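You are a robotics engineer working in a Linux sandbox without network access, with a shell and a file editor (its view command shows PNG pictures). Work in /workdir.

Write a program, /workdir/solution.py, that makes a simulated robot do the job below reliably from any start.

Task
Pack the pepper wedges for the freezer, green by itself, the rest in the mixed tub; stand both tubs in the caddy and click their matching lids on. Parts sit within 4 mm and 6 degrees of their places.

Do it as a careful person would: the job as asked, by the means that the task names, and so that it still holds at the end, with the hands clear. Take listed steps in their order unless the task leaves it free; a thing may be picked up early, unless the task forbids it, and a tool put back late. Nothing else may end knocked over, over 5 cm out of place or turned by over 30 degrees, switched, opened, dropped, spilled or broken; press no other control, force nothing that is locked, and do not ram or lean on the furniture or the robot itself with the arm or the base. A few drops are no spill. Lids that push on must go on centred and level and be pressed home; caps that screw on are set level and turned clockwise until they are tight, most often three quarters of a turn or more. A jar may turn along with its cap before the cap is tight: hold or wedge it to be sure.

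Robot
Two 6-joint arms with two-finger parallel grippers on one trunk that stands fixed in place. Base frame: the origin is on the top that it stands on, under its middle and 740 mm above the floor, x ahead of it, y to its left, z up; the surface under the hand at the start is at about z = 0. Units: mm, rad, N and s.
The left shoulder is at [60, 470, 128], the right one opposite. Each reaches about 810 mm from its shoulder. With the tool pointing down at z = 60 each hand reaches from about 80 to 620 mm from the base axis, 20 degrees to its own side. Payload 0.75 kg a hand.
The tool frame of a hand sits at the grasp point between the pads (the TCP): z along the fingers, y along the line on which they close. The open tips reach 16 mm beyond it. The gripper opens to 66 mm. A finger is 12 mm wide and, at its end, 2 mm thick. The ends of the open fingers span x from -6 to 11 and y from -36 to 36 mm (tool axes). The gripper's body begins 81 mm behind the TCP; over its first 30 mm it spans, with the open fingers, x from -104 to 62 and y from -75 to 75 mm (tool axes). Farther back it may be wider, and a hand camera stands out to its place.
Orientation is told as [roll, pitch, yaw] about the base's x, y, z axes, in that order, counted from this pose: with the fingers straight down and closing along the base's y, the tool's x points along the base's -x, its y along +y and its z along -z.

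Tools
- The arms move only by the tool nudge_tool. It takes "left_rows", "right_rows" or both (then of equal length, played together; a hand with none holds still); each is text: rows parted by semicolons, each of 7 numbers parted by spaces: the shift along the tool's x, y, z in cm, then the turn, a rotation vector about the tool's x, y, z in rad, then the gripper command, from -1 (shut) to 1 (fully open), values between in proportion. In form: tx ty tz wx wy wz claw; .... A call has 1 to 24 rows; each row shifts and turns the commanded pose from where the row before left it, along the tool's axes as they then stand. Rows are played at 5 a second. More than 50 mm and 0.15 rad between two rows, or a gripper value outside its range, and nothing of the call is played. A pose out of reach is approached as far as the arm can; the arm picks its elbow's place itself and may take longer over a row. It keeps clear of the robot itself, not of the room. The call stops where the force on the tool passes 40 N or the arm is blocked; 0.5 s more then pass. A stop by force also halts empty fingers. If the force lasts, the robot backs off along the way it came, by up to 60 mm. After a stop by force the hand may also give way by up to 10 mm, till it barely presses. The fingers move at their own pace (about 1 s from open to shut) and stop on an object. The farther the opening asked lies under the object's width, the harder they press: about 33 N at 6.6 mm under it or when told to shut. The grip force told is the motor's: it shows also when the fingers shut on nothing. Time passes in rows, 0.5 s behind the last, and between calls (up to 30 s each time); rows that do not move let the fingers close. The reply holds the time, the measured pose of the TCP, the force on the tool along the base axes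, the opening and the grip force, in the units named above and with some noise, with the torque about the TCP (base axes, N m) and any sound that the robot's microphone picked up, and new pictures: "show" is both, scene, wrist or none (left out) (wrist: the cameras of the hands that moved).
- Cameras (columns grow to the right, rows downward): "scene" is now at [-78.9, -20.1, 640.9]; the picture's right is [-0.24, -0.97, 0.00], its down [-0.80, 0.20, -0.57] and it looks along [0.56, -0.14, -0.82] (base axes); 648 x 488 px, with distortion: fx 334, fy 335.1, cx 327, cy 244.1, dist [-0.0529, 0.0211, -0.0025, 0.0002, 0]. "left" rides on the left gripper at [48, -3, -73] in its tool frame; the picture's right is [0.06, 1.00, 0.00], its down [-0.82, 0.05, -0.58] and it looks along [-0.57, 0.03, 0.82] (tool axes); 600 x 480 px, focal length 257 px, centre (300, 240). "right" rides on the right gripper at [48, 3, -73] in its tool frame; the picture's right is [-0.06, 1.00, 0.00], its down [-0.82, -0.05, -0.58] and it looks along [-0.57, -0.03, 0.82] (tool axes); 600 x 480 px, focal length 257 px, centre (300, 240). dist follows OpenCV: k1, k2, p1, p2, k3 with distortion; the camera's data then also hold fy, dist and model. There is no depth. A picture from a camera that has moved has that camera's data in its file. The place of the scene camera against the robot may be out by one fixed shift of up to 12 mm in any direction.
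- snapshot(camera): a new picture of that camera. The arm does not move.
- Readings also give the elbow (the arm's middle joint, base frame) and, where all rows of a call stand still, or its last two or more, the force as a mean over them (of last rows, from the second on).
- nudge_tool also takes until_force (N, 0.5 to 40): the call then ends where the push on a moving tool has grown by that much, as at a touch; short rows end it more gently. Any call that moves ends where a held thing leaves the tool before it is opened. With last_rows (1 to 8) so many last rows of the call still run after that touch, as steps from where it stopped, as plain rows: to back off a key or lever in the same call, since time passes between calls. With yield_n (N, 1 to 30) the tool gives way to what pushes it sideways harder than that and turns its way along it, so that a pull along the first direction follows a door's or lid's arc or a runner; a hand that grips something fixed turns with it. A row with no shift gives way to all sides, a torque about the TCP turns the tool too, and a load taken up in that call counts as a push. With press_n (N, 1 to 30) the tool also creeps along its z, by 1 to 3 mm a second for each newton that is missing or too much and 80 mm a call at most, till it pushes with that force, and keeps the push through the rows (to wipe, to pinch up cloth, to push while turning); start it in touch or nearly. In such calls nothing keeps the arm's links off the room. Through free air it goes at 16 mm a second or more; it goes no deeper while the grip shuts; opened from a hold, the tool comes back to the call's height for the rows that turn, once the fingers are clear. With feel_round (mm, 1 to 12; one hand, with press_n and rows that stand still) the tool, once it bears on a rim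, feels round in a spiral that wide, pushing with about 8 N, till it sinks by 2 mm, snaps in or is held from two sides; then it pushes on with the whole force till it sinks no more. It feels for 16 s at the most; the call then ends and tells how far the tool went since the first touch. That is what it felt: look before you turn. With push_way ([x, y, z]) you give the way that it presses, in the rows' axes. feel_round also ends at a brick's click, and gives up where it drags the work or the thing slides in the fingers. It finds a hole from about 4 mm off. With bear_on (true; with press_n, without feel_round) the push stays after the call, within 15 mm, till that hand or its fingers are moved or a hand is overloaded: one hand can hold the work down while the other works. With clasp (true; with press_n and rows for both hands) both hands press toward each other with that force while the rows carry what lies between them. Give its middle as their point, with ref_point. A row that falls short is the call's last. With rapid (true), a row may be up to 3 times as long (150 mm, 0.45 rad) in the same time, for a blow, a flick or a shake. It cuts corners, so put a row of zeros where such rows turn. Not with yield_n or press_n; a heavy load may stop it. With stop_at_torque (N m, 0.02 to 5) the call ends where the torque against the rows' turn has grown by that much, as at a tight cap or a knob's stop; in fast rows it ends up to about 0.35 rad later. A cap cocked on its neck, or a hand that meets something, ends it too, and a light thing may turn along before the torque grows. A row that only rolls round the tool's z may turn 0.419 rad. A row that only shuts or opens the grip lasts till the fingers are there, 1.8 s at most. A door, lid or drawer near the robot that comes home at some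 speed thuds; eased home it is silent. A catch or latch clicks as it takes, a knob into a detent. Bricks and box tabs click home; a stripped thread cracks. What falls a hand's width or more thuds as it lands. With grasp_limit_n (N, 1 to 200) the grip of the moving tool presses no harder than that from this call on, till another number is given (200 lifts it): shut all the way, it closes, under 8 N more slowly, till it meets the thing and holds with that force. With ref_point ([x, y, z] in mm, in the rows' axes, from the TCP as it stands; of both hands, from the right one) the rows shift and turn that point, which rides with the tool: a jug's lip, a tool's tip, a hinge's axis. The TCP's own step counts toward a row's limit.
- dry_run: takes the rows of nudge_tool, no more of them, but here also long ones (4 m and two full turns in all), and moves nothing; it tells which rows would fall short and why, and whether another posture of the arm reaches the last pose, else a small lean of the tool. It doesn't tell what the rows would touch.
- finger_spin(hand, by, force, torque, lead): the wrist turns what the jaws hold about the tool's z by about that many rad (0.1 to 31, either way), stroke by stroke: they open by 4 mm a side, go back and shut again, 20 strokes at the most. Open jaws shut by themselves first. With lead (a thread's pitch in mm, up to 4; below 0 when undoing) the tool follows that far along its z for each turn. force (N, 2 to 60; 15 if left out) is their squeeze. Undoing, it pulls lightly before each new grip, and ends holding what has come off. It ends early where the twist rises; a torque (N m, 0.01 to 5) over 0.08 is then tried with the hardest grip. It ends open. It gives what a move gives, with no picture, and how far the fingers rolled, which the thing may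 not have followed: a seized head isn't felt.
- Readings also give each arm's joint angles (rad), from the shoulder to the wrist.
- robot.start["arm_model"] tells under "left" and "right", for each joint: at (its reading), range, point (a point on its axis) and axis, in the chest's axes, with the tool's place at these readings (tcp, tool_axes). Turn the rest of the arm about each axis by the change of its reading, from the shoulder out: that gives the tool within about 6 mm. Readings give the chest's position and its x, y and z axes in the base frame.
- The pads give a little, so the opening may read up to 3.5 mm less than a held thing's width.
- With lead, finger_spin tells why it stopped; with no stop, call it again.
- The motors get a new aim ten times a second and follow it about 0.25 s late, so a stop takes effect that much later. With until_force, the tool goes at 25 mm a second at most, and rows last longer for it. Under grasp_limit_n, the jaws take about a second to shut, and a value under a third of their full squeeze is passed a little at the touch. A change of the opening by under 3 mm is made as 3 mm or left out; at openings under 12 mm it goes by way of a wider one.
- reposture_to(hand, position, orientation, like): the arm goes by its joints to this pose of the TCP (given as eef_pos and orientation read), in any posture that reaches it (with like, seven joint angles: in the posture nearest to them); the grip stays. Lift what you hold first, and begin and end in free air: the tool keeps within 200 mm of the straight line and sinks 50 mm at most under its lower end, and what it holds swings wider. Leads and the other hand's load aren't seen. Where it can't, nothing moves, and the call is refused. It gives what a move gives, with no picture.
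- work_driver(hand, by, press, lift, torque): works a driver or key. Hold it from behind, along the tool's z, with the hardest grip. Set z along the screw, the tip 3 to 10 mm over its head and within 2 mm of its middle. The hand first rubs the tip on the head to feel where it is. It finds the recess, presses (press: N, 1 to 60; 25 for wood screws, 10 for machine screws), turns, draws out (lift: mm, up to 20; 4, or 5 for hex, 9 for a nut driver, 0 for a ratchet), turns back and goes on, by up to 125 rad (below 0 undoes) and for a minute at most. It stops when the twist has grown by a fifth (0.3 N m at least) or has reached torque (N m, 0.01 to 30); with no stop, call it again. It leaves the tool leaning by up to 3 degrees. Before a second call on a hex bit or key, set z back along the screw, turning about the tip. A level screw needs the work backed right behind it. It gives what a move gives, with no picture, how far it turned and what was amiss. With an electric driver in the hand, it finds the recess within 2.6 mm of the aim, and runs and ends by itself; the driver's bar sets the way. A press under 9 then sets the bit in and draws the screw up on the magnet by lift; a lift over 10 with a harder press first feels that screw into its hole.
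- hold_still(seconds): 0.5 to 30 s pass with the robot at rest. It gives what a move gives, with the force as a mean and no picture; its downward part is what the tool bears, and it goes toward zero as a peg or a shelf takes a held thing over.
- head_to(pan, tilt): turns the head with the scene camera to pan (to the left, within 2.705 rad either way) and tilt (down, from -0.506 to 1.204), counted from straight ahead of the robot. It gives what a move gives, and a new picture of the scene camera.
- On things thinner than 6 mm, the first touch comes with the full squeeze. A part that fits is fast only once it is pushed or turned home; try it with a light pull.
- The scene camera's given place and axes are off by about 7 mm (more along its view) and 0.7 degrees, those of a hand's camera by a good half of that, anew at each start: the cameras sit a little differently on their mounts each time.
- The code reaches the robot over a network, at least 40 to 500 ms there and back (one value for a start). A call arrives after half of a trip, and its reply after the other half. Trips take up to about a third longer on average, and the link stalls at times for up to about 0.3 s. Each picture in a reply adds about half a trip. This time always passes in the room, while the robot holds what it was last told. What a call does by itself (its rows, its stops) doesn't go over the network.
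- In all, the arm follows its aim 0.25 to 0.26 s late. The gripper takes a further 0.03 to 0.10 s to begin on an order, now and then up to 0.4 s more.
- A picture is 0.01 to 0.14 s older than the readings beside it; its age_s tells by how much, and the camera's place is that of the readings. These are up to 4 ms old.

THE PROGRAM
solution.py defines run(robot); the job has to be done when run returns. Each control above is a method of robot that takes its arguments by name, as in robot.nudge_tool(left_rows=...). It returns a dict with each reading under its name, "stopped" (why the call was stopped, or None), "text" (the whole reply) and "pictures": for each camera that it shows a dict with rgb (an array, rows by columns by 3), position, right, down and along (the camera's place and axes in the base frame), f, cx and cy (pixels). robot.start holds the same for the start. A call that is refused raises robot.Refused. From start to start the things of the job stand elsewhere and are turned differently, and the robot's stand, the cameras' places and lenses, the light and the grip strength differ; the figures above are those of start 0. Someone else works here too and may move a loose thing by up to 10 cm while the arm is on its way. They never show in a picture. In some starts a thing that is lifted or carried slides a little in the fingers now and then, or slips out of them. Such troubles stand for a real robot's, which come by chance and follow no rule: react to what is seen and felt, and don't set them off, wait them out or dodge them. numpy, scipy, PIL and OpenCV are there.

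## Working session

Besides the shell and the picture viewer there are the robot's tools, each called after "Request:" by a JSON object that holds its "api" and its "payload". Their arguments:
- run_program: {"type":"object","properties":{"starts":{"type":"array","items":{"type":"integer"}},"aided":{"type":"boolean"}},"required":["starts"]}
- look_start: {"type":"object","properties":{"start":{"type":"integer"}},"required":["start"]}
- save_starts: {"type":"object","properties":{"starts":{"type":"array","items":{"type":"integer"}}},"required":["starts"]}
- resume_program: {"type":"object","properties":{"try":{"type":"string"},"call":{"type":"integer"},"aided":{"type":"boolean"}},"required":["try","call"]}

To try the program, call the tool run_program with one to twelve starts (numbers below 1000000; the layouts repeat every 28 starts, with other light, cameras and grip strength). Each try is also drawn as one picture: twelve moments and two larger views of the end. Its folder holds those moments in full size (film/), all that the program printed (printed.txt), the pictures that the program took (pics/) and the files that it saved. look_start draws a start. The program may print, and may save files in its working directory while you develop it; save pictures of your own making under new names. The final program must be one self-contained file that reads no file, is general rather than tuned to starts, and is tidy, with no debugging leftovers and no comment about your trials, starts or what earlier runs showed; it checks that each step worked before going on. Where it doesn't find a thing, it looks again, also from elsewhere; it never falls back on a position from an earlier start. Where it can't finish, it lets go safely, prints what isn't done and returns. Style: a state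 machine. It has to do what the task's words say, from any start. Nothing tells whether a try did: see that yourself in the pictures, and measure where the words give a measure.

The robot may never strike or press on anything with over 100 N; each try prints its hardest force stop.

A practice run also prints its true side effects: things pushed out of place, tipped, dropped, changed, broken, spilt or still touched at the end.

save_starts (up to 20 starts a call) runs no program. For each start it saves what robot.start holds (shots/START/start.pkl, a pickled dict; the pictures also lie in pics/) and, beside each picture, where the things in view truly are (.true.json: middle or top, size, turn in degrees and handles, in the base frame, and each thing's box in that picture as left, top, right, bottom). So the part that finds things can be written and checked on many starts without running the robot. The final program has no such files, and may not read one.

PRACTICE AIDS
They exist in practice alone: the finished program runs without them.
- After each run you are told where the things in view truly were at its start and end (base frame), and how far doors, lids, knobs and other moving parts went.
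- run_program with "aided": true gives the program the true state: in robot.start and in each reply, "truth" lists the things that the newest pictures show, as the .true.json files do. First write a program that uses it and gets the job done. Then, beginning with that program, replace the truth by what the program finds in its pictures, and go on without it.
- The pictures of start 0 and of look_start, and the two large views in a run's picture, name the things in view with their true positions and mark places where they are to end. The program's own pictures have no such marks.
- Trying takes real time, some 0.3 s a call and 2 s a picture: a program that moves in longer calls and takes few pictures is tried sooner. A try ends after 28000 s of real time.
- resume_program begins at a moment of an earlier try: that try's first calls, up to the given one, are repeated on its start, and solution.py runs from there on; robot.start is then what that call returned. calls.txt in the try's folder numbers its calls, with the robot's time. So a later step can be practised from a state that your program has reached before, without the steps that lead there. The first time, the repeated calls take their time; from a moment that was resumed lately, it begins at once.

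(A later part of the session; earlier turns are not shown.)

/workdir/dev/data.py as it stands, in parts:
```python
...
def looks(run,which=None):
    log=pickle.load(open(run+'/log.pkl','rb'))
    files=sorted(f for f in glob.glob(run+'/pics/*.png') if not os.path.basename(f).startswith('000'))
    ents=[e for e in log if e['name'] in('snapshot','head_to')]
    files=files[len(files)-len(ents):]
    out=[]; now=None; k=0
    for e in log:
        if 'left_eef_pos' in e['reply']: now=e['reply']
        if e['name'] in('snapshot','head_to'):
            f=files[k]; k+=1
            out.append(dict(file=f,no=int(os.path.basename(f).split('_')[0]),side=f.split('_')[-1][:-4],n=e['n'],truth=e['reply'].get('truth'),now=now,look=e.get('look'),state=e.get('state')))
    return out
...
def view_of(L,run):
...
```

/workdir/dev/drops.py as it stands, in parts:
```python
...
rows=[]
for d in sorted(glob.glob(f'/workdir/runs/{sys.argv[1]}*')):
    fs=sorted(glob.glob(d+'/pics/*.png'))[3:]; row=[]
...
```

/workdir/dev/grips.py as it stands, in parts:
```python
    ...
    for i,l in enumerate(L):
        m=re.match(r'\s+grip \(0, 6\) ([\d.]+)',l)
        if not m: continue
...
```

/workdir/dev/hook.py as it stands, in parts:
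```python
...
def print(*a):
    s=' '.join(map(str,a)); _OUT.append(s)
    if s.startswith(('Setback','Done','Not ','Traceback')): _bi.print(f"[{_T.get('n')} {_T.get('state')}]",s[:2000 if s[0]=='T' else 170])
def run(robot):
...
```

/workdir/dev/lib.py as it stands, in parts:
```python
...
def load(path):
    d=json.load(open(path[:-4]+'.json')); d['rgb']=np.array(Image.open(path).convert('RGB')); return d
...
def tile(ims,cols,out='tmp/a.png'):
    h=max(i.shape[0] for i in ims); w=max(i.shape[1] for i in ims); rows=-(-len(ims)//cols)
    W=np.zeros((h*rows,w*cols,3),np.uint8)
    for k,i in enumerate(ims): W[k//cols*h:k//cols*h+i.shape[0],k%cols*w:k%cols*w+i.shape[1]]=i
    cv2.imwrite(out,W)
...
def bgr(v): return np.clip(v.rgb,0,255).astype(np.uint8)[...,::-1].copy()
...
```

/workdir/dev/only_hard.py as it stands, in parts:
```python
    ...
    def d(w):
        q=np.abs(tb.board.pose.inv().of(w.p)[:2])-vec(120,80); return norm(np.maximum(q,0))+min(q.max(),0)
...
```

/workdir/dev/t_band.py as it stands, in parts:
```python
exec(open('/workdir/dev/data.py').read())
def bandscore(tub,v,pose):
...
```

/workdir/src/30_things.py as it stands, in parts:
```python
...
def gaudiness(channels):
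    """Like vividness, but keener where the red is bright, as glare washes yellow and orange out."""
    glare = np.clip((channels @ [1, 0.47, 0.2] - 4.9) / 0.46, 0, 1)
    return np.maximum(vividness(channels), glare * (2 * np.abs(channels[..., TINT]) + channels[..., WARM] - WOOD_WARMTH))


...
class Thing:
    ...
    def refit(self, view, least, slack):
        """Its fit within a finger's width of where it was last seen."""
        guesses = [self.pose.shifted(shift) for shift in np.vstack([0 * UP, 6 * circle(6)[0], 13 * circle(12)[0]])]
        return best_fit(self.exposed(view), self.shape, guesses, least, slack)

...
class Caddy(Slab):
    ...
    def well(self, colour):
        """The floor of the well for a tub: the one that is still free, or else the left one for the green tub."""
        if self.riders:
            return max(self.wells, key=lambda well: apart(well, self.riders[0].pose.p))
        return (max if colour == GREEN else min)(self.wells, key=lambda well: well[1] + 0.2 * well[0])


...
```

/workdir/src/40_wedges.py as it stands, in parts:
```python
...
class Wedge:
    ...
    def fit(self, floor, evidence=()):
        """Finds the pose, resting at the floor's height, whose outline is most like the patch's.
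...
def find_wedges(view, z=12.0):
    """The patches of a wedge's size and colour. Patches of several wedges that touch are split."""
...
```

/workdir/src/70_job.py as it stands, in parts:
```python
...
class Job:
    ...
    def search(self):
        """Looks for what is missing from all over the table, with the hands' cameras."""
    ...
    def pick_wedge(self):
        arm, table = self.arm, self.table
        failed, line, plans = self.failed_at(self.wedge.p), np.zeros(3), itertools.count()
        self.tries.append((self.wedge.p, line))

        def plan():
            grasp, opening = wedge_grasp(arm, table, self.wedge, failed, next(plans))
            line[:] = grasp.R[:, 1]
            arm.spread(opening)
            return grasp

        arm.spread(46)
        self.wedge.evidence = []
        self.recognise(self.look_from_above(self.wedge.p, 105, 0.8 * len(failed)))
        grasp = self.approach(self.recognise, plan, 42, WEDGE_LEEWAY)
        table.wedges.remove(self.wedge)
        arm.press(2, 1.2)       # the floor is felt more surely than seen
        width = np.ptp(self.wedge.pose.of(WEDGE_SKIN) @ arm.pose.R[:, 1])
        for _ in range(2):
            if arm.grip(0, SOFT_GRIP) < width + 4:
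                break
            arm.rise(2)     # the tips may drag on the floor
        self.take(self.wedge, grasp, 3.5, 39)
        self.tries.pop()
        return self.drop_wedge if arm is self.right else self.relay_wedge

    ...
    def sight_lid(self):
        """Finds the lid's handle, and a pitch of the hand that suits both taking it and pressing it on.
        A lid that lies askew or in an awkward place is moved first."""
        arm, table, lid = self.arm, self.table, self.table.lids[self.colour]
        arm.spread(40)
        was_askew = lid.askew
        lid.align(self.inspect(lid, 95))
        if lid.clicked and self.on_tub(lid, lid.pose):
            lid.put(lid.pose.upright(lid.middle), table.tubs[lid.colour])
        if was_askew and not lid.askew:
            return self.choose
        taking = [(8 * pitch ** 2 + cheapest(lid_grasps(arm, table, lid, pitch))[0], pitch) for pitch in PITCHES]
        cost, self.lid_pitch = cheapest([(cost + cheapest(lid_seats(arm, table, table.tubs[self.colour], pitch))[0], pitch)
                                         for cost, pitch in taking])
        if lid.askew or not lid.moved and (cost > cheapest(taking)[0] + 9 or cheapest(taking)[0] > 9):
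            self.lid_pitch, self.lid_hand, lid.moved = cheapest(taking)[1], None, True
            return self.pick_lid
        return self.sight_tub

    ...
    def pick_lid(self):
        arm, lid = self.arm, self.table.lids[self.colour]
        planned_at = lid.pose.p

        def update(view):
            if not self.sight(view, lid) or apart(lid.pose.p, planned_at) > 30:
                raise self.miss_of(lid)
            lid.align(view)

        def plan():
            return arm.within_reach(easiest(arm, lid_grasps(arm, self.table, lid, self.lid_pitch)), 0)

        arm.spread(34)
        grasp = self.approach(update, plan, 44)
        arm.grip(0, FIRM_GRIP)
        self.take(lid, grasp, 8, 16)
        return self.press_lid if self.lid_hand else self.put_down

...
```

Request:
{"api": "run_program", "payload": {"starts": [3020,3048,3018,3019,3042], "aided": true}}

```text
start 3020: the program ran to its end; ended at 67 s after 30 calls; force stops 0; side effects: none; picture: runs/030_start3020/film.png
truly, at the start (base frame, mm): freezer caddy middle [322.0, -105.0, 11.0], turned -90.0 degrees; green pepper tub middle [146.0, -293.0, 27.0], turned -135.0 degrees; mixed pepper tub middle [378.0, -298.0, 27.0], turned -97.0 degrees; green pepper wedge middle [206.0, 99.0, 18.0], turned 132.0 degrees; green pepper wedge middle [343.0, 206.0, 8.0], turned 13.0 degrees; green pepper wedge middle [464.0, 123.0, 8.0], turned -55.0 degrees; red pepper wedge middle [230.0, 152.0, 18.0], turned -99.0 degrees; orange pepper wedge middle [298.0, 119.0, 18.0], turned 86.0 degrees; yellow pepper wedge middle [407.0, 226.0, 8.0], turned 44.0 degrees; tub lid middle [485.0, -453.0, 13.0], turned -55.0 degrees; tub lid middle [245.0, -447.0, 13.0], turned 7.0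 degrees; small white chopping board middle [323.0, 104.0, 5.0], turned -90.0 degrees; leaflet middle [559.0, -142.0, 133.0], turned -89.0 degrees; rice ball middle [393.0, 329.0, 23.0], turned 50.0 degrees; rice ball middle [323.0, 339.0, 23.0], turned -20.0 degrees; rice ball middle [253.0, 329.0, 23.0], turned -90.0 degrees
truly, at the end (base frame, mm): freezer caddy middle [322.0, -105.0, 11.0], turned -90.0 degrees; green pepper tub middle [146.0, -293.0, 27.0], turned -135.0 degrees; mixed pepper tub middle [378.0, -298.0, 27.0], turned -97.0 degrees; green pepper wedge middle [206.0, 99.0, 18.0], turned 132.0 degrees; green pepper wedge middle [343.0, 206.0, 8.0], turned 13.0 degrees; green pepper wedge middle [250.0, 50.0, 18.0], turned -114.0 degrees; red pepper wedge middle [230.0, 152.0, 18.0], turned -99.0 degrees; orange pepper wedge middle [298.0, 119.0, 18.0], turned 86.0 degrees; yellow pepper wedge middle [407.0, 226.0, 8.0], turned 44.0 degrees; tub lid middle [485.0, -453.0, 13.0], turned -55.0 degrees; tub lid middle [245.0, -447.0, 13.0], turned 7.0 degrees; small white chopping board middle [323.0, 104.0, 5.0], turned -90.0 degrees; rice ball middle [253.0, 329.0, 23.0], turned -90.0 degrees; oblong plate middle [323.0, 334.0, 6.0], turned -90.0 degrees; rice ball middle [323.0, 339.0, 23.0], turned -20.0 degrees; rice ball middle [393.0, 329.0, 23.0], turned 50.0 degrees
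left over []
calls 30 t 67.1 cpu 4 MB 160

start 3048: the program ran to its end; ended at 69 s after 32 calls; force stops 0; side effects: none; picture: runs/030_start3048/film.png
truly, at the start (base frame, mm): freezer caddy middle [322.0, -105.0, 11.0], turned -90.0 degrees; green pepper tub middle [146.0, -293.0, 27.0], turned -135.0 degrees; mixed pepper tub middle [378.0, -298.0, 27.0], turned -97.0 degrees; green pepper wedge middle [206.0, 99.0, 18.0], turned 132.0 degrees; green pepper wedge middle [343.0, 206.0, 8.0], turned 13.0 degrees; green pepper wedge middle [464.0, 123.0, 8.0], turned -55.0 degrees; red pepper wedge middle [230.0, 152.0, 18.0], turned -99.0 degrees; orange pepper wedge middle [298.0, 119.0, 18.0], turned 86.0 degrees; yellow pepper wedge middle [407.0, 226.0, 8.0], turned 44.0 degrees; tub lid middle [485.0, -453.0, 13.0], turned -55.0 degrees; tub lid middle [245.0, -447.0, 13.0], turned 7.0 degrees; small white chopping board middle [323.0, 104.0, 5.0], turned -90.0 degrees; rice ball middle [393.0, 329.0, 23.0], turned 50.0 degrees; leaflet middle [559.0, -142.0, 133.0], turned -89.0 degrees; rice ball middle [323.0, 339.0, 23.0], turned -20.0 degrees; rice ball middle [253.0, 329.0, 23.0], turned -90.0 degrees
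truly, at the end (base frame, mm): freezer caddy middle [322.0, -105.0, 11.0], turned -90.0 degrees; green pepper tub middle [146.0, -293.0, 27.0], turned -135.0 degrees; mixed pepper tub middle [378.0, -298.0, 27.0], turned -97.0 degrees; green pepper wedge middle [206.0, 99.0, 18.0], turned 132.0 degrees; green pepper wedge middle [343.0, 206.0, 8.0], turned 13.0 degrees; green pepper wedge middle [231.0, -22.0, 8.0], turned -114.0 degrees; red pepper wedge middle [230.0, 152.0, 18.0], turned -99.0 degrees; orange pepper wedge middle [298.0, 119.0, 18.0], turned 86.0 degrees; tub lid middle [485.0, -453.0, 13.0], turned -55.0 degrees; tub lid middle [245.0, -447.0, 13.0], turned 7.0 degrees; small white chopping board middle [323.0, 104.0, 5.0], turned -90.0 degrees; leaflet middle [559.0, -142.0, 133.0], turned -89.0 degrees; rice ball middle [253.0, 329.0, 23.0], turned -90.0 degrees; oblong plate middle [323.0, 334.0, 6.0], turned -90.0 degrees; rice ball middle [323.0, 339.0, 23.0], turned -20.0 degrees
left over []
calls 32 t 69.0 cpu 4 MB 160

start 3018: the program ran to its end; ended at 107 s after 49 calls; force stops 0; side effects: none; picture: runs/030_start3018/film.png
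truly, at the start (base frame, mm): freezer caddy middle [200.0, -113.0, 11.0], turned 94.0 degrees; green pepper tub middle [248.0, -306.0, 27.0], turned -90.0 degrees; mixed pepper tub middle [396.0, -315.0, 27.0], turned -94.0 degrees; green pepper wedge middle [130.0, 72.0, 18.0], turned 137.0 degrees; green pepper wedge middle [247.0, 163.0, 18.0], turned 51.0 degrees; green pepper wedge middle [363.0, 57.0, 8.0], turned 117.0 degrees; red pepper wedge middle [96.0, 115.0, 13.0], turned 34.0 degrees; orange pepper wedge middle [252.0, 74.0, 18.0], turned -91.0 degrees; yellow pepper wedge middle [278.0, 219.0, 13.0], turned -61.0 degrees; tub lid middle [384.0, -154.0, 13.0], turned 14.0 degrees; tub lid middle [313.0, -460.0, 13.0], turned -13.0 degrees; small white chopping board middle [221.0, 133.0, 5.0], turned -85.0 degrees; leaflet middle [572.0, -85.0, 133.0], turned -92.0 degrees; rice ball middle [393.0, 329.0, 23.0], turned 50.0 degrees; rice ball middle [323.0, 339.0, 23.0], turned -20.0 degrees; rice ball middle [253.0, 329.0, 23.0], turned -90.0 degrees
truly, at the end (base frame, mm): freezer caddy middle [200.0, -113.0, 11.0], turned 94.0 degrees; green pepper tub middle [248.0, -306.0, 27.0], turned -90.0 degrees; mixed pepper tub middle [396.0, -315.0, 27.0], turned -94.0 degrees; green pepper wedge middle [126.0, 76.0, 18.0], turned 135.0 degrees; green pepper wedge middle [245.0, 165.0, 18.0], turned 50.0 degrees; green pepper wedge middle [284.0, 5.0, 8.0], turned 67.0 degrees; red pepper wedge middle [327.0, -16.0, 8.0], turned -123.0 degrees; orange pepper wedge middle [248.0, 75.0, 18.0], turned -92.0 degrees; yellow pepper wedge middle [277.0, 220.0, 12.0], turned -64.0 degrees; tub lid middle [384.0, -154.0, 13.0], turned 14.0 degrees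; tub lid middle [313.0, -460.0, 13.0], turned -13.0 degrees; small white chopping board middle [218.0, 135.0, 5.0], turned -86.0 degrees; leaflet middle [572.0, -85.0, 133.0], turned -92.0 degrees; oblong plate middle [323.0, 334.0, 6.0], turned -90.0 degrees; rice ball middle [253.0, 329.0, 23.0], turned -90.0 degrees; rice ball middle [323.0, 339.0, 23.0], turned -20.0 degrees
[32 pick_wedge] Setback: a wedge is not where it was
left over []
calls 49 t 106.8 cpu 6 MB 160

start 3019: the program ran to its end; ended at 141 s after 78 calls; force stops 0; side effects: none; picture: runs/030_start3019/film.png
truly, at the start (base frame, mm): freezer caddy middle [278.0, -132.0, 11.0], turned 146.0 degrees; green pepper tub middle [231.0, -315.0, 27.0], turned -98.0 degrees; mixed pepper tub middle [395.0, -352.0, 27.0], turned 0.0 degrees; green pepper wedge middle [178.0, 110.0, 8.0], turned -10.0 degrees; green pepper wedge middle [268.0, 199.0, 8.0], turned 6.0 degrees; green pepper wedge middle [367.0, 19.0, 12.0], turned -73.0 degrees; red pepper wedge middle [217.0, 174.0, 18.0], turned 161.0 degrees; orange pepper wedge middle [334.0, 121.0, 18.0], turned 140.0 degrees; yellow pepper wedge middle [388.0, 207.0, 8.0], turned 20.0 degrees; tub lid middle [460.0, -471.0, 13.0], turned -178.0 degrees; tub lid middle [223.0, -454.0, 13.0], turned -103.0 degrees; small white chopping board middle [323.0, 104.0, 5.0], turned -90.0 degrees; leaflet middle [576.0, -151.0, 133.0], turned -89.0 degrees; rice ball middle [393.0, 329.0, 23.0], turned 50.0 degrees; rice ball middle [323.0, 339.0, 23.0], turned -20.0 degrees; rice ball middle [253.0, 329.0, 23.0], turned -90.0 degrees
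truly, at the end (base frame, mm): freezer caddy middle [278.0, -132.0, 11.0], turned 146.0 degrees; green pepper tub middle [231.0, -315.0, 27.0], turned -98.0 degrees; mixed pepper tub middle [395.0, -352.0, 27.0], turned 0.0 degrees; green pepper wedge middle [340.0, -21.0, 8.0], turned -122.0 degrees; green pepper wedge middle [247.0, 64.0, 18.0], turned -24.0 degrees; green pepper wedge middle [181.0, -1.0, 8.0], turned -107.0 degrees; red pepper wedge middle [214.0, 175.0, 18.0], turned 160.0 degrees; yellow pepper wedge middle [280.0, -22.0, 8.0], turned -117.0 degrees; tub lid middle [460.0, -471.0, 13.0], turned -178.0 degrees; tub lid middle [223.0, -454.0, 13.0], turned -103.0 degrees; small white chopping board middle [320.0, 104.0, 5.0], turned -91.0 degrees; rice ball middle [253.0, 329.0, 23.0], turned -90.0 degrees; oblong plate middle [323.0, 334.0, 6.0], turned -90.0 degrees; rice ball middle [393.0, 329.0, 23.0], turned 50.0 degrees; leaflet middle [576.0, -151.0, 133.0], turned -89.0 degrees
left over []
calls 78 t 140.6 cpu 7 MB 160

start 3042: the program ran to its end; ended at 112 s after 57 calls; force stops 0; side effects: none; picture: runs/030_start3042/film.png
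truly, at the start (base frame, mm): freezer caddy middle [388.0, -121.0, 11.0], turned -90.0 degrees; green pepper tub middle [285.0, -324.0, 27.0], turned 2.0 degrees; mixed pepper tub middle [425.0, -313.0, 27.0], turned -94.0 degrees; green pepper wedge middle [242.0, 125.0, 8.0], turned 124.0 degrees; green pepper wedge middle [414.0, 214.0, 8.0], turned 113.0 degrees; green pepper wedge middle [479.0, 45.0, 18.0], turned -96.0 degrees; red pepper wedge middle [344.0, 239.0, 8.0], turned -72.0 degrees; orange pepper wedge middle [416.0, 35.0, 18.0], turned 42.0 degrees; yellow pepper wedge middle [523.0, 190.0, 8.0], turned 153.0 degrees; tub lid middle [594.0, -445.0, 13.0], turned -162.0 degrees; tub lid middle [357.0, -464.0, 13.0], turned -58.0 degrees; small white chopping board middle [380.0, 103.0, 5.0], turned -90.0 degrees; rice ball middle [303.0, 329.0, 23.0], turned -90.0 degrees; rice ball middle [373.0, 339.0, 23.0], turned -20.0 degrees; oblong plate middle [373.0, 334.0, 6.0], turned -90.0 degrees; rice ball middle [443.0, 329.0, 23.0], turned 50.0 degrees
truly, at the end (base frame, mm): freezer caddy middle [388.0, -121.0, 11.0], turned -90.0 degrees; green pepper tub middle [285.0, -324.0, 27.0], turned 2.0 degrees; mixed pepper tub middle [425.0, -313.0, 27.0], turned -94.0 degrees; green pepper wedge middle [211.0, -41.0, 8.0], turned 72.0 degrees; green pepper wedge middle [414.0, 214.0, 8.0], turned 113.0 degrees; green pepper wedge middle [213.0, 35.0, 8.0], turned -106.0 degrees; red pepper wedge middle [344.0, 239.0, 8.0], turned -72.0 degrees; orange pepper wedge middle [419.0, 34.0, 18.0], turned 43.0 degrees; yellow pepper wedge middle [252.0, -6.0, 8.0], turned 68.0 degrees; tub lid middle [594.0, -445.0, 13.0], turned -162.0 degrees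; tub lid middle [357.0, -464.0, 13.0], turned -58.0 degrees; small white chopping board middle [383.0, 102.0, 5.0], turned -90.0 degrees; rice ball middle [303.0, 329.0, 23.0], turned -90.0 degrees; oblong plate middle [373.0, 334.0, 6.0], turned -90.0 degrees; leaflet middle [626.0, -132.0, 133.0], turned -90.0 degrees; rice ball middle [443.0, 329.0, 23.0], turned 50.0 degrees
left over []
calls 57 t 112.0 cpu 6 MB 160
```

```bash
cd /workdir; sed -n '/pick_wedge/,$p' runs/030_start3020/trace.txt | cut -c1-170 | head -30; echo; sed -n '/pick_wedge/,$p' runs/030_start3018/trace.txt | cut -c1-170
```

```text
[14] t=29 pick_wedge left ('green', array([463.4, 120.8,  12. ]))
     16 to [463.4 120.8 105. ] 2 miss [-1.3 -0.9 -4.4] 0.6 lean 0 tw -2.7 F [-15.3, 15.0, -3.7]
     level tilt [-3.2 -0.5  0. ] rise 1.7 trust 4 merit 0.64
     wedge [465.5 120.6   6.9] axis z 0.0 crown z 1.0 misfit 0.4 (array([ 1.5, -2.4, -1.1]), [0.0, 15.0])
     19 to [452.2 136.5  60.7] 5 miss [-3.2 -0.3 -4.2] 0.6 lean 24 tw -0.2 F [1.0, -2.3, 4.7]
     wedge [463.8 118.2   6.9] axis z 0.0 crown z 1.0 misfit 0.7 (array([-0.2, -4.8, -1.1]), [0.0, 15.0])
     21 to [456.  127.5  41.5] 1 miss [-0.5 -1.1 -0.6] 0.2 lean 24 tw -0.2 F [-8.8, 9.5, 2.2]
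     22 to [460.4 122.2  26. ] 1 miss [ 0.1 -0.4 -2. ] 0.3 lean 24 tw -0.2 F [-10.5, 7.8, 3.4]
     23 to [461.5 120.9  22.4] 1 miss [ 0.3  0.3 -2.3] 0.2 lean 24 tw -0.2 F [-10.4, 8.8, 3.3]
     press (2, 1.2) None moved [ 1.9 -2.  -1.3] F [-4.8, 3.3, 10.1]
     grip (0, 6) 25.7
     26 to [463.4 117.9  48.5] 1 miss [-1.3  3.1 -5.6] 0.9 lean 25 tw -0.2 F [0.3, -0.4, -8.3]
[26] t=58 relay_wedge left 
     27 to [250.   40.   60.4] 3 miss [-0.3  1.3 -3. ] 0.6 lean 0 tw -0.8 F [0.4, -0.7, 5.0]
     28 to [250.   40.   39.4] 1 miss [-0.7  1.6 -3.6] 0.8 lean 0 tw -0.8 F [0.0, -1.6, 5.8]
     grip (33.6,) 33.5
     30 to [248.7  42.   68.1] 1 miss [ 1.  -0.1 -0.6] 0.3 lean 1 tw -0.8 F [0.3, -1.1, -7.4]

[14] t=29 pick_wedge left ('green', array([358.4,  58.8,  12. ]))
     15 to [358.4  58.8 105. ] 2 miss [ 0.7  2.3 -2.6] 0.5 lean 0 tw -0.0 F [-12.4, 16.1, -3.3]
     wedge [361.5  58.9   6.9] axis z 0.0 crown z 1.0 misfit 0.3 (array([-1.5,  1.9, -1.1]), [0.0, 15.0])
     17 to [362.8  56.2  62.5] 2 miss [-2.7 -0.8 -3.7] 0.9 lean 0 tw -0.2 F [-3.1, 4.6, 2.2]
     wedge [361.9  59.1   6.9] axis z 0.0 crown z 1.0 misfit 0.4 (array([-1.1,  2.1, -1.1]), [0.0, 15.0])
     19 to [363.1  56.4  41.5] 1 miss [ 0.7 -0.6 -1.5] 0.2 lean 0 tw -0.2 F [2.2, -2.3, 5.7]
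     20 to [363.1  56.4  24.5] 1 miss [0.2 0.5 0. ] 0.2 lean 0 tw -0.2 F [1.3, -3.6, 5.9]
     21 to [363.1  56.4  20.5] 1 miss [ 0.9 -1.2 -0.1] 0.4 lean 0 tw -0.2 F [-6.6, 8.7, 2.8]
     press (2, 1.2) None moved [ 1.7 -2.5 -2.9] F [4.3, -4.1, 11.5]
     grip (0, 6) 33.6
     24 to [362.   50.7  19.5] 1 miss [ 2.1  1.8 -1.8] 0.3 lean 1 tw -0.2 F [4.3, -6.3, 0.6]
     grip (0, 6) 25.5
     26 to [364.1  52.4  48. ] 1 miss [-1.1  2.1 -4.3] 0.4 lean 1 tw -0.2 F [0.1, -0.9, -7.9]
[26] t=55 relay_wedge left 
     27 to [280.    0.   45.5] 3 miss [ 2.2  2.6 -5.1] 0.8 lean 0 tw -0.9 F [2.4, -3.3, 6.3]
     28 to [280.    0.   24.5] 1 miss [ 0.3  0.6 -2.8] 0.3 lean 0 tw -0.9 F [1.3, -3.0, 5.5]
     grip (33.5,) 33.6
     30 to [279.9   0.2  55.5] 1 miss [-0.5 -0.7  1.3] 0.2 lean 0 tw -0.9 F [-0.3, 0.7, -8.4]
[30] t=65 pick_wedge left ('mixed', array([ 93.7, 117.8,  12. ]))
     31 to [ 93.7 117.8 105. ] 2 miss [ 0.9  0.8 -1. ] 0.4 lean 17 tw 0.4 F [4.7, -13.6, -0.8]
     level tilt [ 2.1 -0.8  0. ] rise -5.5 trust 1 merit 0.60
Setback: a wedge is not where it was
[32] t=68 recover left 
[32] t=68 survey left 
     33 to [280. 490. 260.] 2 miss [-1.6  1.  -1.8] 0.4 lean 0 tw -0.1 F [-7.5, -2.3, -7.9]
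     wedges [('g', 280, 5, 3), ('m', 256, 75, 4), ('m', 280, 222, 3), ('g', 247, 165, 1), ('g', 129, 75, 3), ('m', 94, 118, 3)] leaflets [array([486.5, 537.3]), array([47
[34] t=74 pick_wedge left ('mixed', array([ 93.7, 117.8,  12. ]))
     35 to [ 93.7 117.8 105. ] 2 miss [ 4.1 -0.2 -2.3] 0.5 lean 17 tw 0.7 F [-1.3, 11.9, 0.2]
     level tilt [ 2.1 -0.5  0. ] rise -4.9 trust 3 merit 0.65
     wedge [ 94.7 114.9  14.5] axis z 0.0 crown z 0.9 misfit 0.4 (array([-1.3, -0.1,  1.5]), [-2.0, 27.0])
     37 to [111.6 126.6  70.1] 2 miss [-1.1  0.8 -0.2] 0.3 lean 18 tw 1.8 F [3.9, -12.1, -1.5]
     level tilt [ 2.5 -0.2  0. ] rise -4.2 trust 9 merit 0.56
     wedge [ 96.8 116.2  14.5] axis z 0.0 crown z 0.9 misfit 0.4 (array([0.8, 1.2, 1.5]), [-2.0, 27.0])
     39 to [107.6 124.   50.3] 1 miss [-0.1  0.1 -1.8] 0.1 lean 17 tw 1.9 F [1.5, -1.2, 6.0]
     40 to [103.5 121.   34. ] 1 miss [-0.5  0.2 -0.8] 0.3 lean 17 tw 1.9 F [1.1, -2.0, 6.4]
     41 to [102.5 120.3  30.2] 1 miss [-0.   0.3 -0.6] 0.4 lean 17 tw 1.9 F [1.4, -0.7, 6.1]
     press (2, 1.2) None moved [-0.2 -0.2 -2.4] F [1.2, 0.2, 9.7]
     grip (0, 6) 25.5
     44 to [102.6 119.2  57.1] 1 miss [0.3 0.  0.7] 0.5 lean 18 tw 1.9 F [-0.6, 0.2, -9.8]
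[44] t=95 relay_wedge left 
     46 to [330.  -10.   55.1] 3 miss [ 0.6  1.9 -5.3] 1.0 lean 0 tw -1.0 F [1.5, -3.8, 4.8]
     47 to [330.  -10.   34.1] 1 miss [-0.3  0.4 -2.6] 0.5 lean 0 tw -1.0 F [0.3, 1.6, 5.8]
     grip (33.5,) 33.3
     49 to [329.9  -9.7  65.9] 1 miss [ 0.7 -0.8  0.8] 0.1 lean 1 tw -1.0 F [0.2, 1.0, -7.9]
```

```bash
cd /workdir; cat > dev/show.py <<'EOF'
"""show.py RUN n1 n2 ...: hand pictures by hook call number, with vivid outlines and wedge verdicts"""
exec(open('/workdir/dev/data.py').read())
run=sys.argv[1]; ims=[]
for L in looks(run):
    if str(L['n']) in sys.argv[2:]:
        v=view_of(L,run); im=bgr(v); im[v.clear==0]//=2
        vivid=(gaudiness(v.channels) > 0.33 + 5 / (v.rgb.max(-1) + 1)) & (v.clear > 0)
        cs,_=cv2.findContours(vivid.astype(np.uint8),cv2.RETR_LIST,cv2.CHAIN_APPROX_NONE); cv2.drawContours(im,cs,-1,(255,0,255),1)
        for w in find_wedges(v):
            w.fit(5); print(L['n'],w.colour,w.p,'whole',w.whole,'area %.0f across %.0f misfit %.2f'%(w.area,w.across,w.misfit))
        cv2.putText(im,str(L['n']),(3,12),0,.45,(0,255,255)); ims.append(im)
tile(ims,min(3,len(ims)))
EOF
python3 dev/show.py runs/030_start3018 32 36
```

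```text
32 mixed [ 96.79 114.6   11.93] whole False area 815 across 37 misfit 0.57
32 green [130.12  66.01  11.93] whole True area 779 across 37 misfit 0.48
32 green [283.7   -0.79  11.93] whole True area 668 across 34 misfit 0.53
32 green [ 305.48 -398.49   17.03] whole True area 327 across 39 misfit 1.52
32 green [ 272.68 -410.04   11.93] whole False area 309 across 39 misfit 1.61
36 mixed [ 94.6  115.1   17.03] whole True area 801 across 36 misfit 0.38
36 green [129.97  67.67  11.93] whole True area 766 across 37 misfit 0.44
36 mixed [261.61  66.43  11.93] whole True area 685 across 36 misfit 0.80
36 green [280.62   1.04  11.93] whole True area 654 across 34 misfit 0.54
```

View /workdir/tmp/a.png

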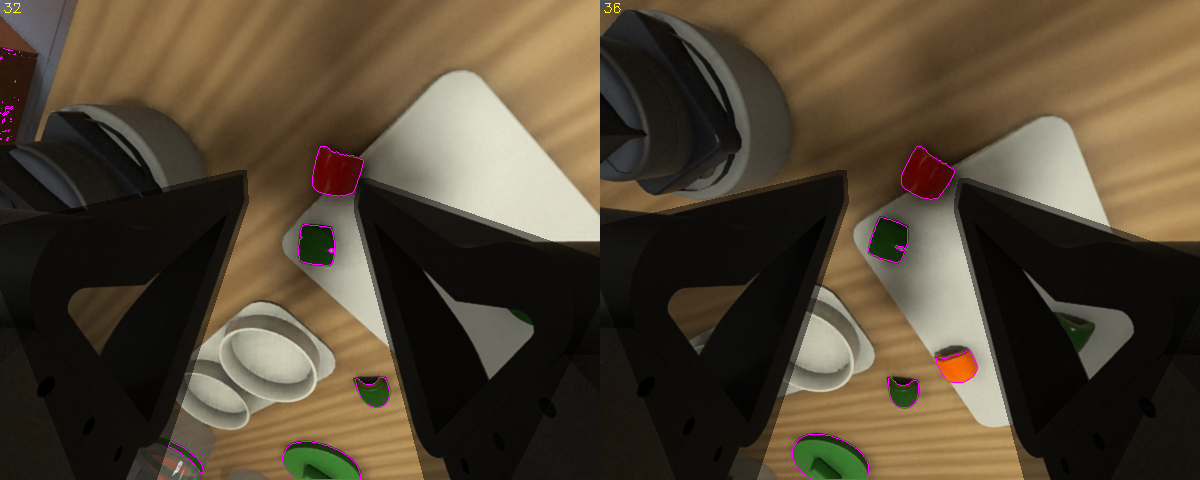

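```bash
cd /workdir; sed -i 's/        arm.spread(46)$/        arm.spread(60)/' src/70_job.py; grep -n "spread(60)" src/70_job.py; ./build.sh dev/hook.py; cat > dev/summ.py <<'EOF'
"""summ.py RUNPREFIX: margins and troubles in instrumented runs"""
import sys,glob,re,pickle,numpy as np
for run in sorted(glob.glob(f'/workdir/runs/{sys.argv[1]}*')):
    T=open(run+'/trace.txt').read().split('\n'); st=None; m={}; grips=[]; n={}; F=0; presses=0
    for l in T:
        x=re.match(r'\[\d+\] t=\d+ (\w+)',l)
        if x: st=x[1]; n[st]=n.get(st,0)+1
        x=re.match(r"\s+sight (.*) (True|False) .*merit (-?[\d.]+)",l)
        if x: k=x[1].replace("green tub","G").replace("mixed tub","M").replace("'s ","")+('w' if st in('set_tub','sight_tub') else ''); m[k]=min(m.get(k,9),float(x[3]))
        x=re.match(r"\s+caddy refit.*'([\d.]+)'",l)
        if x: m['refit']=min(m.get('refit',9),float(x[1]))
        x=re.match(r"\s+grip \(0, 6\) ([\d.]+)",l)
        if x: grips.append(round(float(x[1])))
        x=re.search(r"F \[(.*)\]$",l)
        if x and st!='press_lid': F=max(F,eval(x[1])[2])
        if st=='press_lid' and 'press (5' in l: presses+=1
    log=pickle.load(open(run+'/log.pkl','rb')); last={}
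    print(run.split('/')[-1],'calls',len(log),'Fz %.0f'%F,'lid presses',presses,m,'grips',grips)
    for l in T:
        if l.startswith(('Setback','Not ','Traceback')): print('     ',l[:150])
EOF
```

```text
301:        arm.spread(60)
```

Request:
{"api": "run_program", "payload": {"starts": [4028,4026,4027,4005,4011], "aided": true}}

```text
start 4028: the program ran to its end; ended at 663 s after 323 calls; force stops 0; side effects: none; picture: runs/031_start4028/film.png
truly, at the start (base frame, mm): freezer caddy middle [322.0, -105.0, 11.0], turned -90.0 degrees; green pepper tub middle [146.0, -293.0, 27.0], turned -135.0 degrees; mixed pepper tub middle [378.0, -298.0, 27.0], turned -97.0 degrees; green pepper wedge middle [206.0, 99.0, 18.0], turned 132.0 degrees; green pepper wedge middle [343.0, 206.0, 8.0], turned 13.0 degrees; green pepper wedge middle [464.0, 123.0, 8.0], turned -55.0 degrees; red pepper wedge middle [230.0, 152.0, 18.0], turned -99.0 degrees; orange pepper wedge middle [298.0, 119.0, 18.0], turned 86.0 degrees; yellow pepper wedge middle [407.0, 226.0, 8.0], turned 44.0 degrees; tub lid middle [485.0, -453.0, 13.0], turned -55.0 degrees; tub lid middle [245.0, -447.0, 13.0], turned 7.0 degrees; small white chopping board middle [323.0, 104.0, 5.0], turned -90.0 degrees; leaflet middle [559.0, -142.0, 133.0], turned -89.0 degrees; rice ball middle [253.0, 329.0, 23.0], turned -90.0 degrees; rice ball middle [323.0, 339.0, 23.0], turned -20.0 degrees; rice ball middle [393.0, 329.0, 23.0], turned 50.0 degrees
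truly, at the end (base frame, mm): freezer caddy middle [322.0, -105.0, 11.0], turned -90.0 degrees; green pepper tub middle [320.0, -48.0, 31.0], turned -116.0 degrees; mixed pepper tub middle [323.0, -164.0, 31.0], turned -86.0 degrees; green pepper wedge middle [325.0, -22.0, 23.0], turned 95.0 degrees; green pepper wedge middle [323.0, -36.0, 16.0], turned -90.0 degrees; red pepper wedge middle [333.0, -164.0, 24.0], turned -165.0 degrees; orange pepper wedge middle [306.0, -178.0, 16.0], turned 38.0 degrees; yellow pepper wedge middle [342.0, -162.0, 16.0], turned -165.0 degrees; tub lid middle [320.0, -48.0, 65.0], turned 91.0 degrees; tub lid middle [323.0, -164.0, 65.0], turned 90.0 degrees; pepper roaster middle [308.0, 559.0, 16.0], turned -90.0 degrees; rice ball middle [323.0, 339.0, 23.0], turned -20.0 degrees; rice ball middle [253.0, 329.0, 23.0], turned -90.0 degrees; oblong plate middle [323.0, 334.0, 6.0], turned -90.0 degrees; rice ball middle [393.0, 329.0, 23.0], turned 50.0 degrees; leaflet middle [582.0, 539.0, 133.0], turned -90.0 degrees
[323 withdraw] Done: no wedge lies loose; both tubs are in the caddy and shut.
calls 323 t 662.4 cpu 30 MB 161

start 4026: the program ran to its end; ended at 590 s after 318 calls; force stops 0; side effects: none; picture: runs/031_start4026/film.png
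truly, at the start (base frame, mm): freezer caddy middle [200.0, -113.0, 11.0], turned 94.0 degrees; green pepper tub middle [248.0, -306.0, 27.0], turned -90.0 degrees; mixed pepper tub middle [396.0, -315.0, 27.0], turned -94.0 degrees; green pepper wedge middle [130.0, 72.0, 18.0], turned 137.0 degrees; green pepper wedge middle [247.0, 163.0, 18.0], turned 51.0 degrees; green pepper wedge middle [363.0, 57.0, 8.0], turned 117.0 degrees; red pepper wedge middle [96.0, 115.0, 13.0], turned 34.0 degrees; orange pepper wedge middle [252.0, 74.0, 18.0], turned -91.0 degrees; yellow pepper wedge middle [278.0, 219.0, 13.0], turned -61.0 degrees; tub lid middle [384.0, -154.0, 13.0], turned 14.0 degrees; tub lid middle [313.0, -460.0, 13.0], turned -13.0 degrees; small white chopping board middle [221.0, 133.0, 5.0], turned -85.0 degrees; leaflet middle [572.0, -85.0, 133.0], turned -92.0 degrees; rice ball middle [393.0, 329.0, 23.0], turned 50.0 degrees; rice ball middle [323.0, 339.0, 23.0], turned -20.0 degrees; rice ball middle [253.0, 329.0, 23.0], turned -90.0 degrees
truly, at the end (base frame, mm): freezer caddy middle [200.0, -115.0, 11.0], turned 94.0 degrees; green pepper tub middle [198.0, -59.0, 31.0], turned -45.0 degrees; mixed pepper tub middle [204.0, -174.0, 31.0], turned -50.0 degrees; red pepper wedge middle [226.0, -173.0, 18.0], turned -164.0 degrees; orange pepper wedge middle [195.0, -195.0, 16.0], turned -107.0 degrees; tub lid middle [198.0, -59.0, 65.0], turned 93.0 degrees; tub lid middle [204.0, -174.0, 65.0], turned 94.0 degrees; pepper roaster middle [308.0, 559.0, 16.0], turned -90.0 degrees; rice ball middle [323.0, 339.0, 23.0], turned -20.0 degrees; rice ball middle [253.0, 329.0, 23.0], turned -90.0 degrees; oblong plate middle [323.0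, 334.0, 6.0], turned -90.0 degrees; rice ball middle [393.0, 329.0, 23.0], turned 50.0 degrees; leaflet middle [582.0, 539.0, 133.0], turned -90.0 degrees; bamboo chopping board middle [328.0, 821.0, 5.0], turned -90.0 degrees
[318 withdraw] Done: no wedge lies loose; both tubs are in the caddy and shut.
calls 318 t 589.8 cpu 29 MB 161

start 4027: the program ran to its end; ended at 585 s after 337 calls; force stops 0; side effects: none; picture: runs/031_start4027/film.png
truly, at the start (base frame, mm): freezer caddy middle [278.0, -132.0, 11.0], turned 146.0 degrees; green pepper tub middle [231.0, -315.0, 27.0], turned -98.0 degrees; mixed pepper tub middle [395.0, -352.0, 27.0], turned 0.0 degrees; green pepper wedge middle [178.0, 110.0, 8.0], turned -10.0 degrees; green pepper wedge middle [268.0, 199.0, 8.0], turned 6.0 degrees; green pepper wedge middle [367.0, 19.0, 12.0], turned -73.0 degrees; red pepper wedge middle [217.0, 174.0, 18.0], turned 161.0 degrees; orange pepper wedge middle [334.0, 121.0, 18.0], turned 140.0 degrees; yellow pepper wedge middle [388.0, 207.0, 8.0], turned 20.0 degrees; tub lid middle [460.0, -471.0, 13.0], turned -178.0 degrees; tub lid middle [223.0, -454.0, 13.0], turned -103.0 degrees; small white chopping board middle [323.0, 104.0, 5.0], turned -90.0 degrees; leaflet middle [576.0, -151.0, 133.0], turned -89.0 degrees; rice ball middle [393.0, 329.0, 23.0], turned 50.0 degrees; rice ball middle [323.0, 339.0, 23.0], turned -20.0 degrees; rice ball middle [253.0, 329.0, 23.0], turned -90.0 degrees
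truly, at the end (base frame, mm): freezer caddy middle [277.0, -136.0, 11.0], turned 148.0 degrees; green pepper tub middle [228.0, -107.0, 31.0], turned -65.0 degrees; mixed pepper tub middle [327.0, -166.0, 31.0], turned 34.0 degrees; green pepper wedge middle [237.0, -83.0, 23.0], turned -97.0 degrees; red pepper wedge middle [333.0, -163.0, 23.0], turned 41.0 degrees; orange pepper wedge middle [313.0, -183.0, 16.0], turned 44.0 degrees; tub lid middle [228.0, -107.0, 65.0], turned -37.0 degrees; tub lid middle [327.0, -166.0, 65.0], turned 141.0 degrees; pepper roaster middle [308.0, 559.0, 16.0], turned -90.0 degrees; rice ball middle [323.0, 339.0, 23.0], turned -20.0 degrees; rice ball middle [253.0, 329.0, 23.0], turned -90.0 degrees; oblong plate middle [323.0, 334.0, 6.0], turned -90.0 degrees; rice ball middle [393.0, 329.0, 23.0], turned 50.0 degrees; leaflet middle [582.0, 539.0, 133.0], turned -90.0 degrees
[337 withdraw] Done: no wedge lies loose; both tubs are in the caddy and shut.
calls 337 t 584.8 cpu 30 MB 162

start 4005: the program ran to its end; ended at 573 s after 323 calls; force stops 0; side effects: none; picture: runs/031_start4005/film.png
truly, at the start (base frame, mm): freezer caddy middle [352.0, -110.0, 11.0], turned -94.0 degrees; green pepper tub middle [172.0, -308.0, 27.0], turned 128.0 degrees; mixed pepper tub middle [336.0, -356.0, 27.0], turned -79.0 degrees; green pepper wedge middle [223.0, 52.0, 18.0], turned -37.0 degrees; green pepper wedge middle [302.0, 151.0, 18.0], turned -101.0 degrees; green pepper wedge middle [338.0, 87.0, 18.0], turned 92.0 degrees; red pepper wedge middle [252.0, 217.0, 8.0], turned 127.0 degrees; orange pepper wedge middle [289.0, 79.0, 18.0], turned -7.0 degrees; yellow pepper wedge middle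 [460.0, 144.0, 8.0], turned -88.0 degrees; tub lid middle [477.0, -439.0, 13.0], turned 21.0 degrees; tub lid middle [201.0, -146.0, 13.0], turned 63.0 degrees; small white chopping board middle [323.0, 104.0, 5.0], turned -90.0 degrees; leaflet middle [582.0, -121.0, 133.0], turned -90.0 degrees; rice ball middle [393.0, 329.0, 23.0], turned 50.0 degrees; rice ball middle [323.0, 339.0, 23.0], turned -20.0 degrees; rice ball middle [253.0, 329.0, 23.0], turned -90.0 degrees
truly, at the end (base frame, mm): freezer caddy middle [352.0, -109.0, 11.0], turned -94.0 degrees; green pepper tub middle [357.0, -52.0, 31.0], turned 112.0 degrees; mixed pepper tub middle [346.0, -166.0, 31.0], turned -66.0 degrees; green pepper wedge middle [365.0, -48.0, 25.0], turned 40.0 degrees; red pepper wedge middle [328.0, -179.0, 16.0], turned 32.0 degrees; yellow pepper wedge middle [360.0, -160.0, 16.0], turned -147.0 degrees; tub lid middle [357.0, -52.0, 65.0], turned 88.0 degrees; tub lid middle [346.0, -166.0, 65.0], turned 87.0 degrees; pepper roaster middle [308.0, 559.0, 16.0], turned -90.0 degrees; rice ball middle [323.0, 339.0, 23.0], turned -20.0 degrees; rice ball middle [253.0, 329.0, 23.0], turned -90.0 degrees; oblong plate middle [323.0, 334.0, 6.0], turned -90.0 degrees; rice ball middle [393.0, 329.0, 23.0], turned 50.0 degrees; leaflet middle [582.0, 539.0, 133.0], turned -90.0 degrees
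[109 pick_wedge] Setback: the left hand stopped in row 5 (left hand): the held thing left the tool; the commanded pose is now the measured one
[266 pick_lid] Setback: the green tub's lid is not where it was
[323 withdraw] Done: no wedge lies loose; both tubs are in the caddy and shut.
calls 323 t 572.6 cpu 32 MB 161

start 4011: the program ran to its end; ended at 491 s after 275 calls; force stops 0; side effects: none; picture: runs/031_start4011/film.png
truly, at the start (base frame, mm): freezer caddy middle [250.0, -152.0, 11.0], turned -87.0 degrees; green pepper tub middle [261.0, -369.0, 27.0], turned -100.0 degrees; mixed pepper tub middle [434.0, -181.0, 27.0], turned 59.0 degrees; green pepper wedge middle [206.0, 32.0, 8.0], turned -29.0 degrees; green pepper wedge middle [385.0, 134.0, 18.0], turned 139.0 degrees; green pepper wedge middle [471.0, -20.0, 13.0], turned -136.0 degrees; red pepper wedge middle [260.0, 154.0, 8.0], turned -60.0 degrees; orange pepper wedge middle [353.0, 0.0, 18.0], turned 45.0 degrees; yellow pepper wedge middle [451.0, 115.0, 18.0], turned -133.0 degrees; tub lid middle [439.0, -401.0, 13.0], turned -78.0 degrees; tub lid middle [263.0, -515.0, 13.0], turned 108.0 degrees; small white chopping board middle [394.0, 68.0, 5.0], turned -91.0 degrees; rice ball middle [303.0, 279.0, 23.0], turned -90.0 degrees; rice ball middle [373.0, 289.0, 23.0], turned -20.0 degrees; rice ball middle [443.0, 279.0, 23.0], turned 50.0 degrees; oblong plate middle [373.0, 284.0, 6.0], turned -90.0 degrees
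truly, at the end (base frame, mm): freezer caddy middle [250.0, -155.0, 11.0], turned -87.0 degrees; green pepper tub middle [248.0, -99.0, 31.0], turned -69.0 degrees; mixed pepper tub middle [253.0, -214.0, 31.0], turned 75.0 degrees; green pepper wedge middle [266.0, -78.0, 23.0], turned 56.0 degrees; orange pepper wedge middle [243.0, -233.0, 16.0], turned 53.0 degrees; tub lid middle [248.0, -99.0, 65.0], turned 92.0 degrees; tub lid middle [253.0, -214.0, 65.0], turned -89.0 degrees; pepper roaster middle [358.0, 509.0, 16.0], turned -90.0 degrees; rice ball middle [303.0, 279.0, 23.0], turned -90.0 degrees; rice ball middle [373.0, 289.0, 23.0], turned -20.0 degrees; oblong plate middle [373.0, 284.0, 6.0], turned -90.0 degrees; rice ball middle [443.0, 279.0, 23.0], turned 50.0 degrees; leaflet middle [632.0, 489.0, 133.0], turned -90.0 degrees; bamboo chopping board middle [378.0, 771.0, 5.0], turned -90.0 degrees
[275 withdraw] Done: no wedge lies loose; both tubs are in the caddy and shut.
calls 275 t 490.8 cpu 26 MB 160
```

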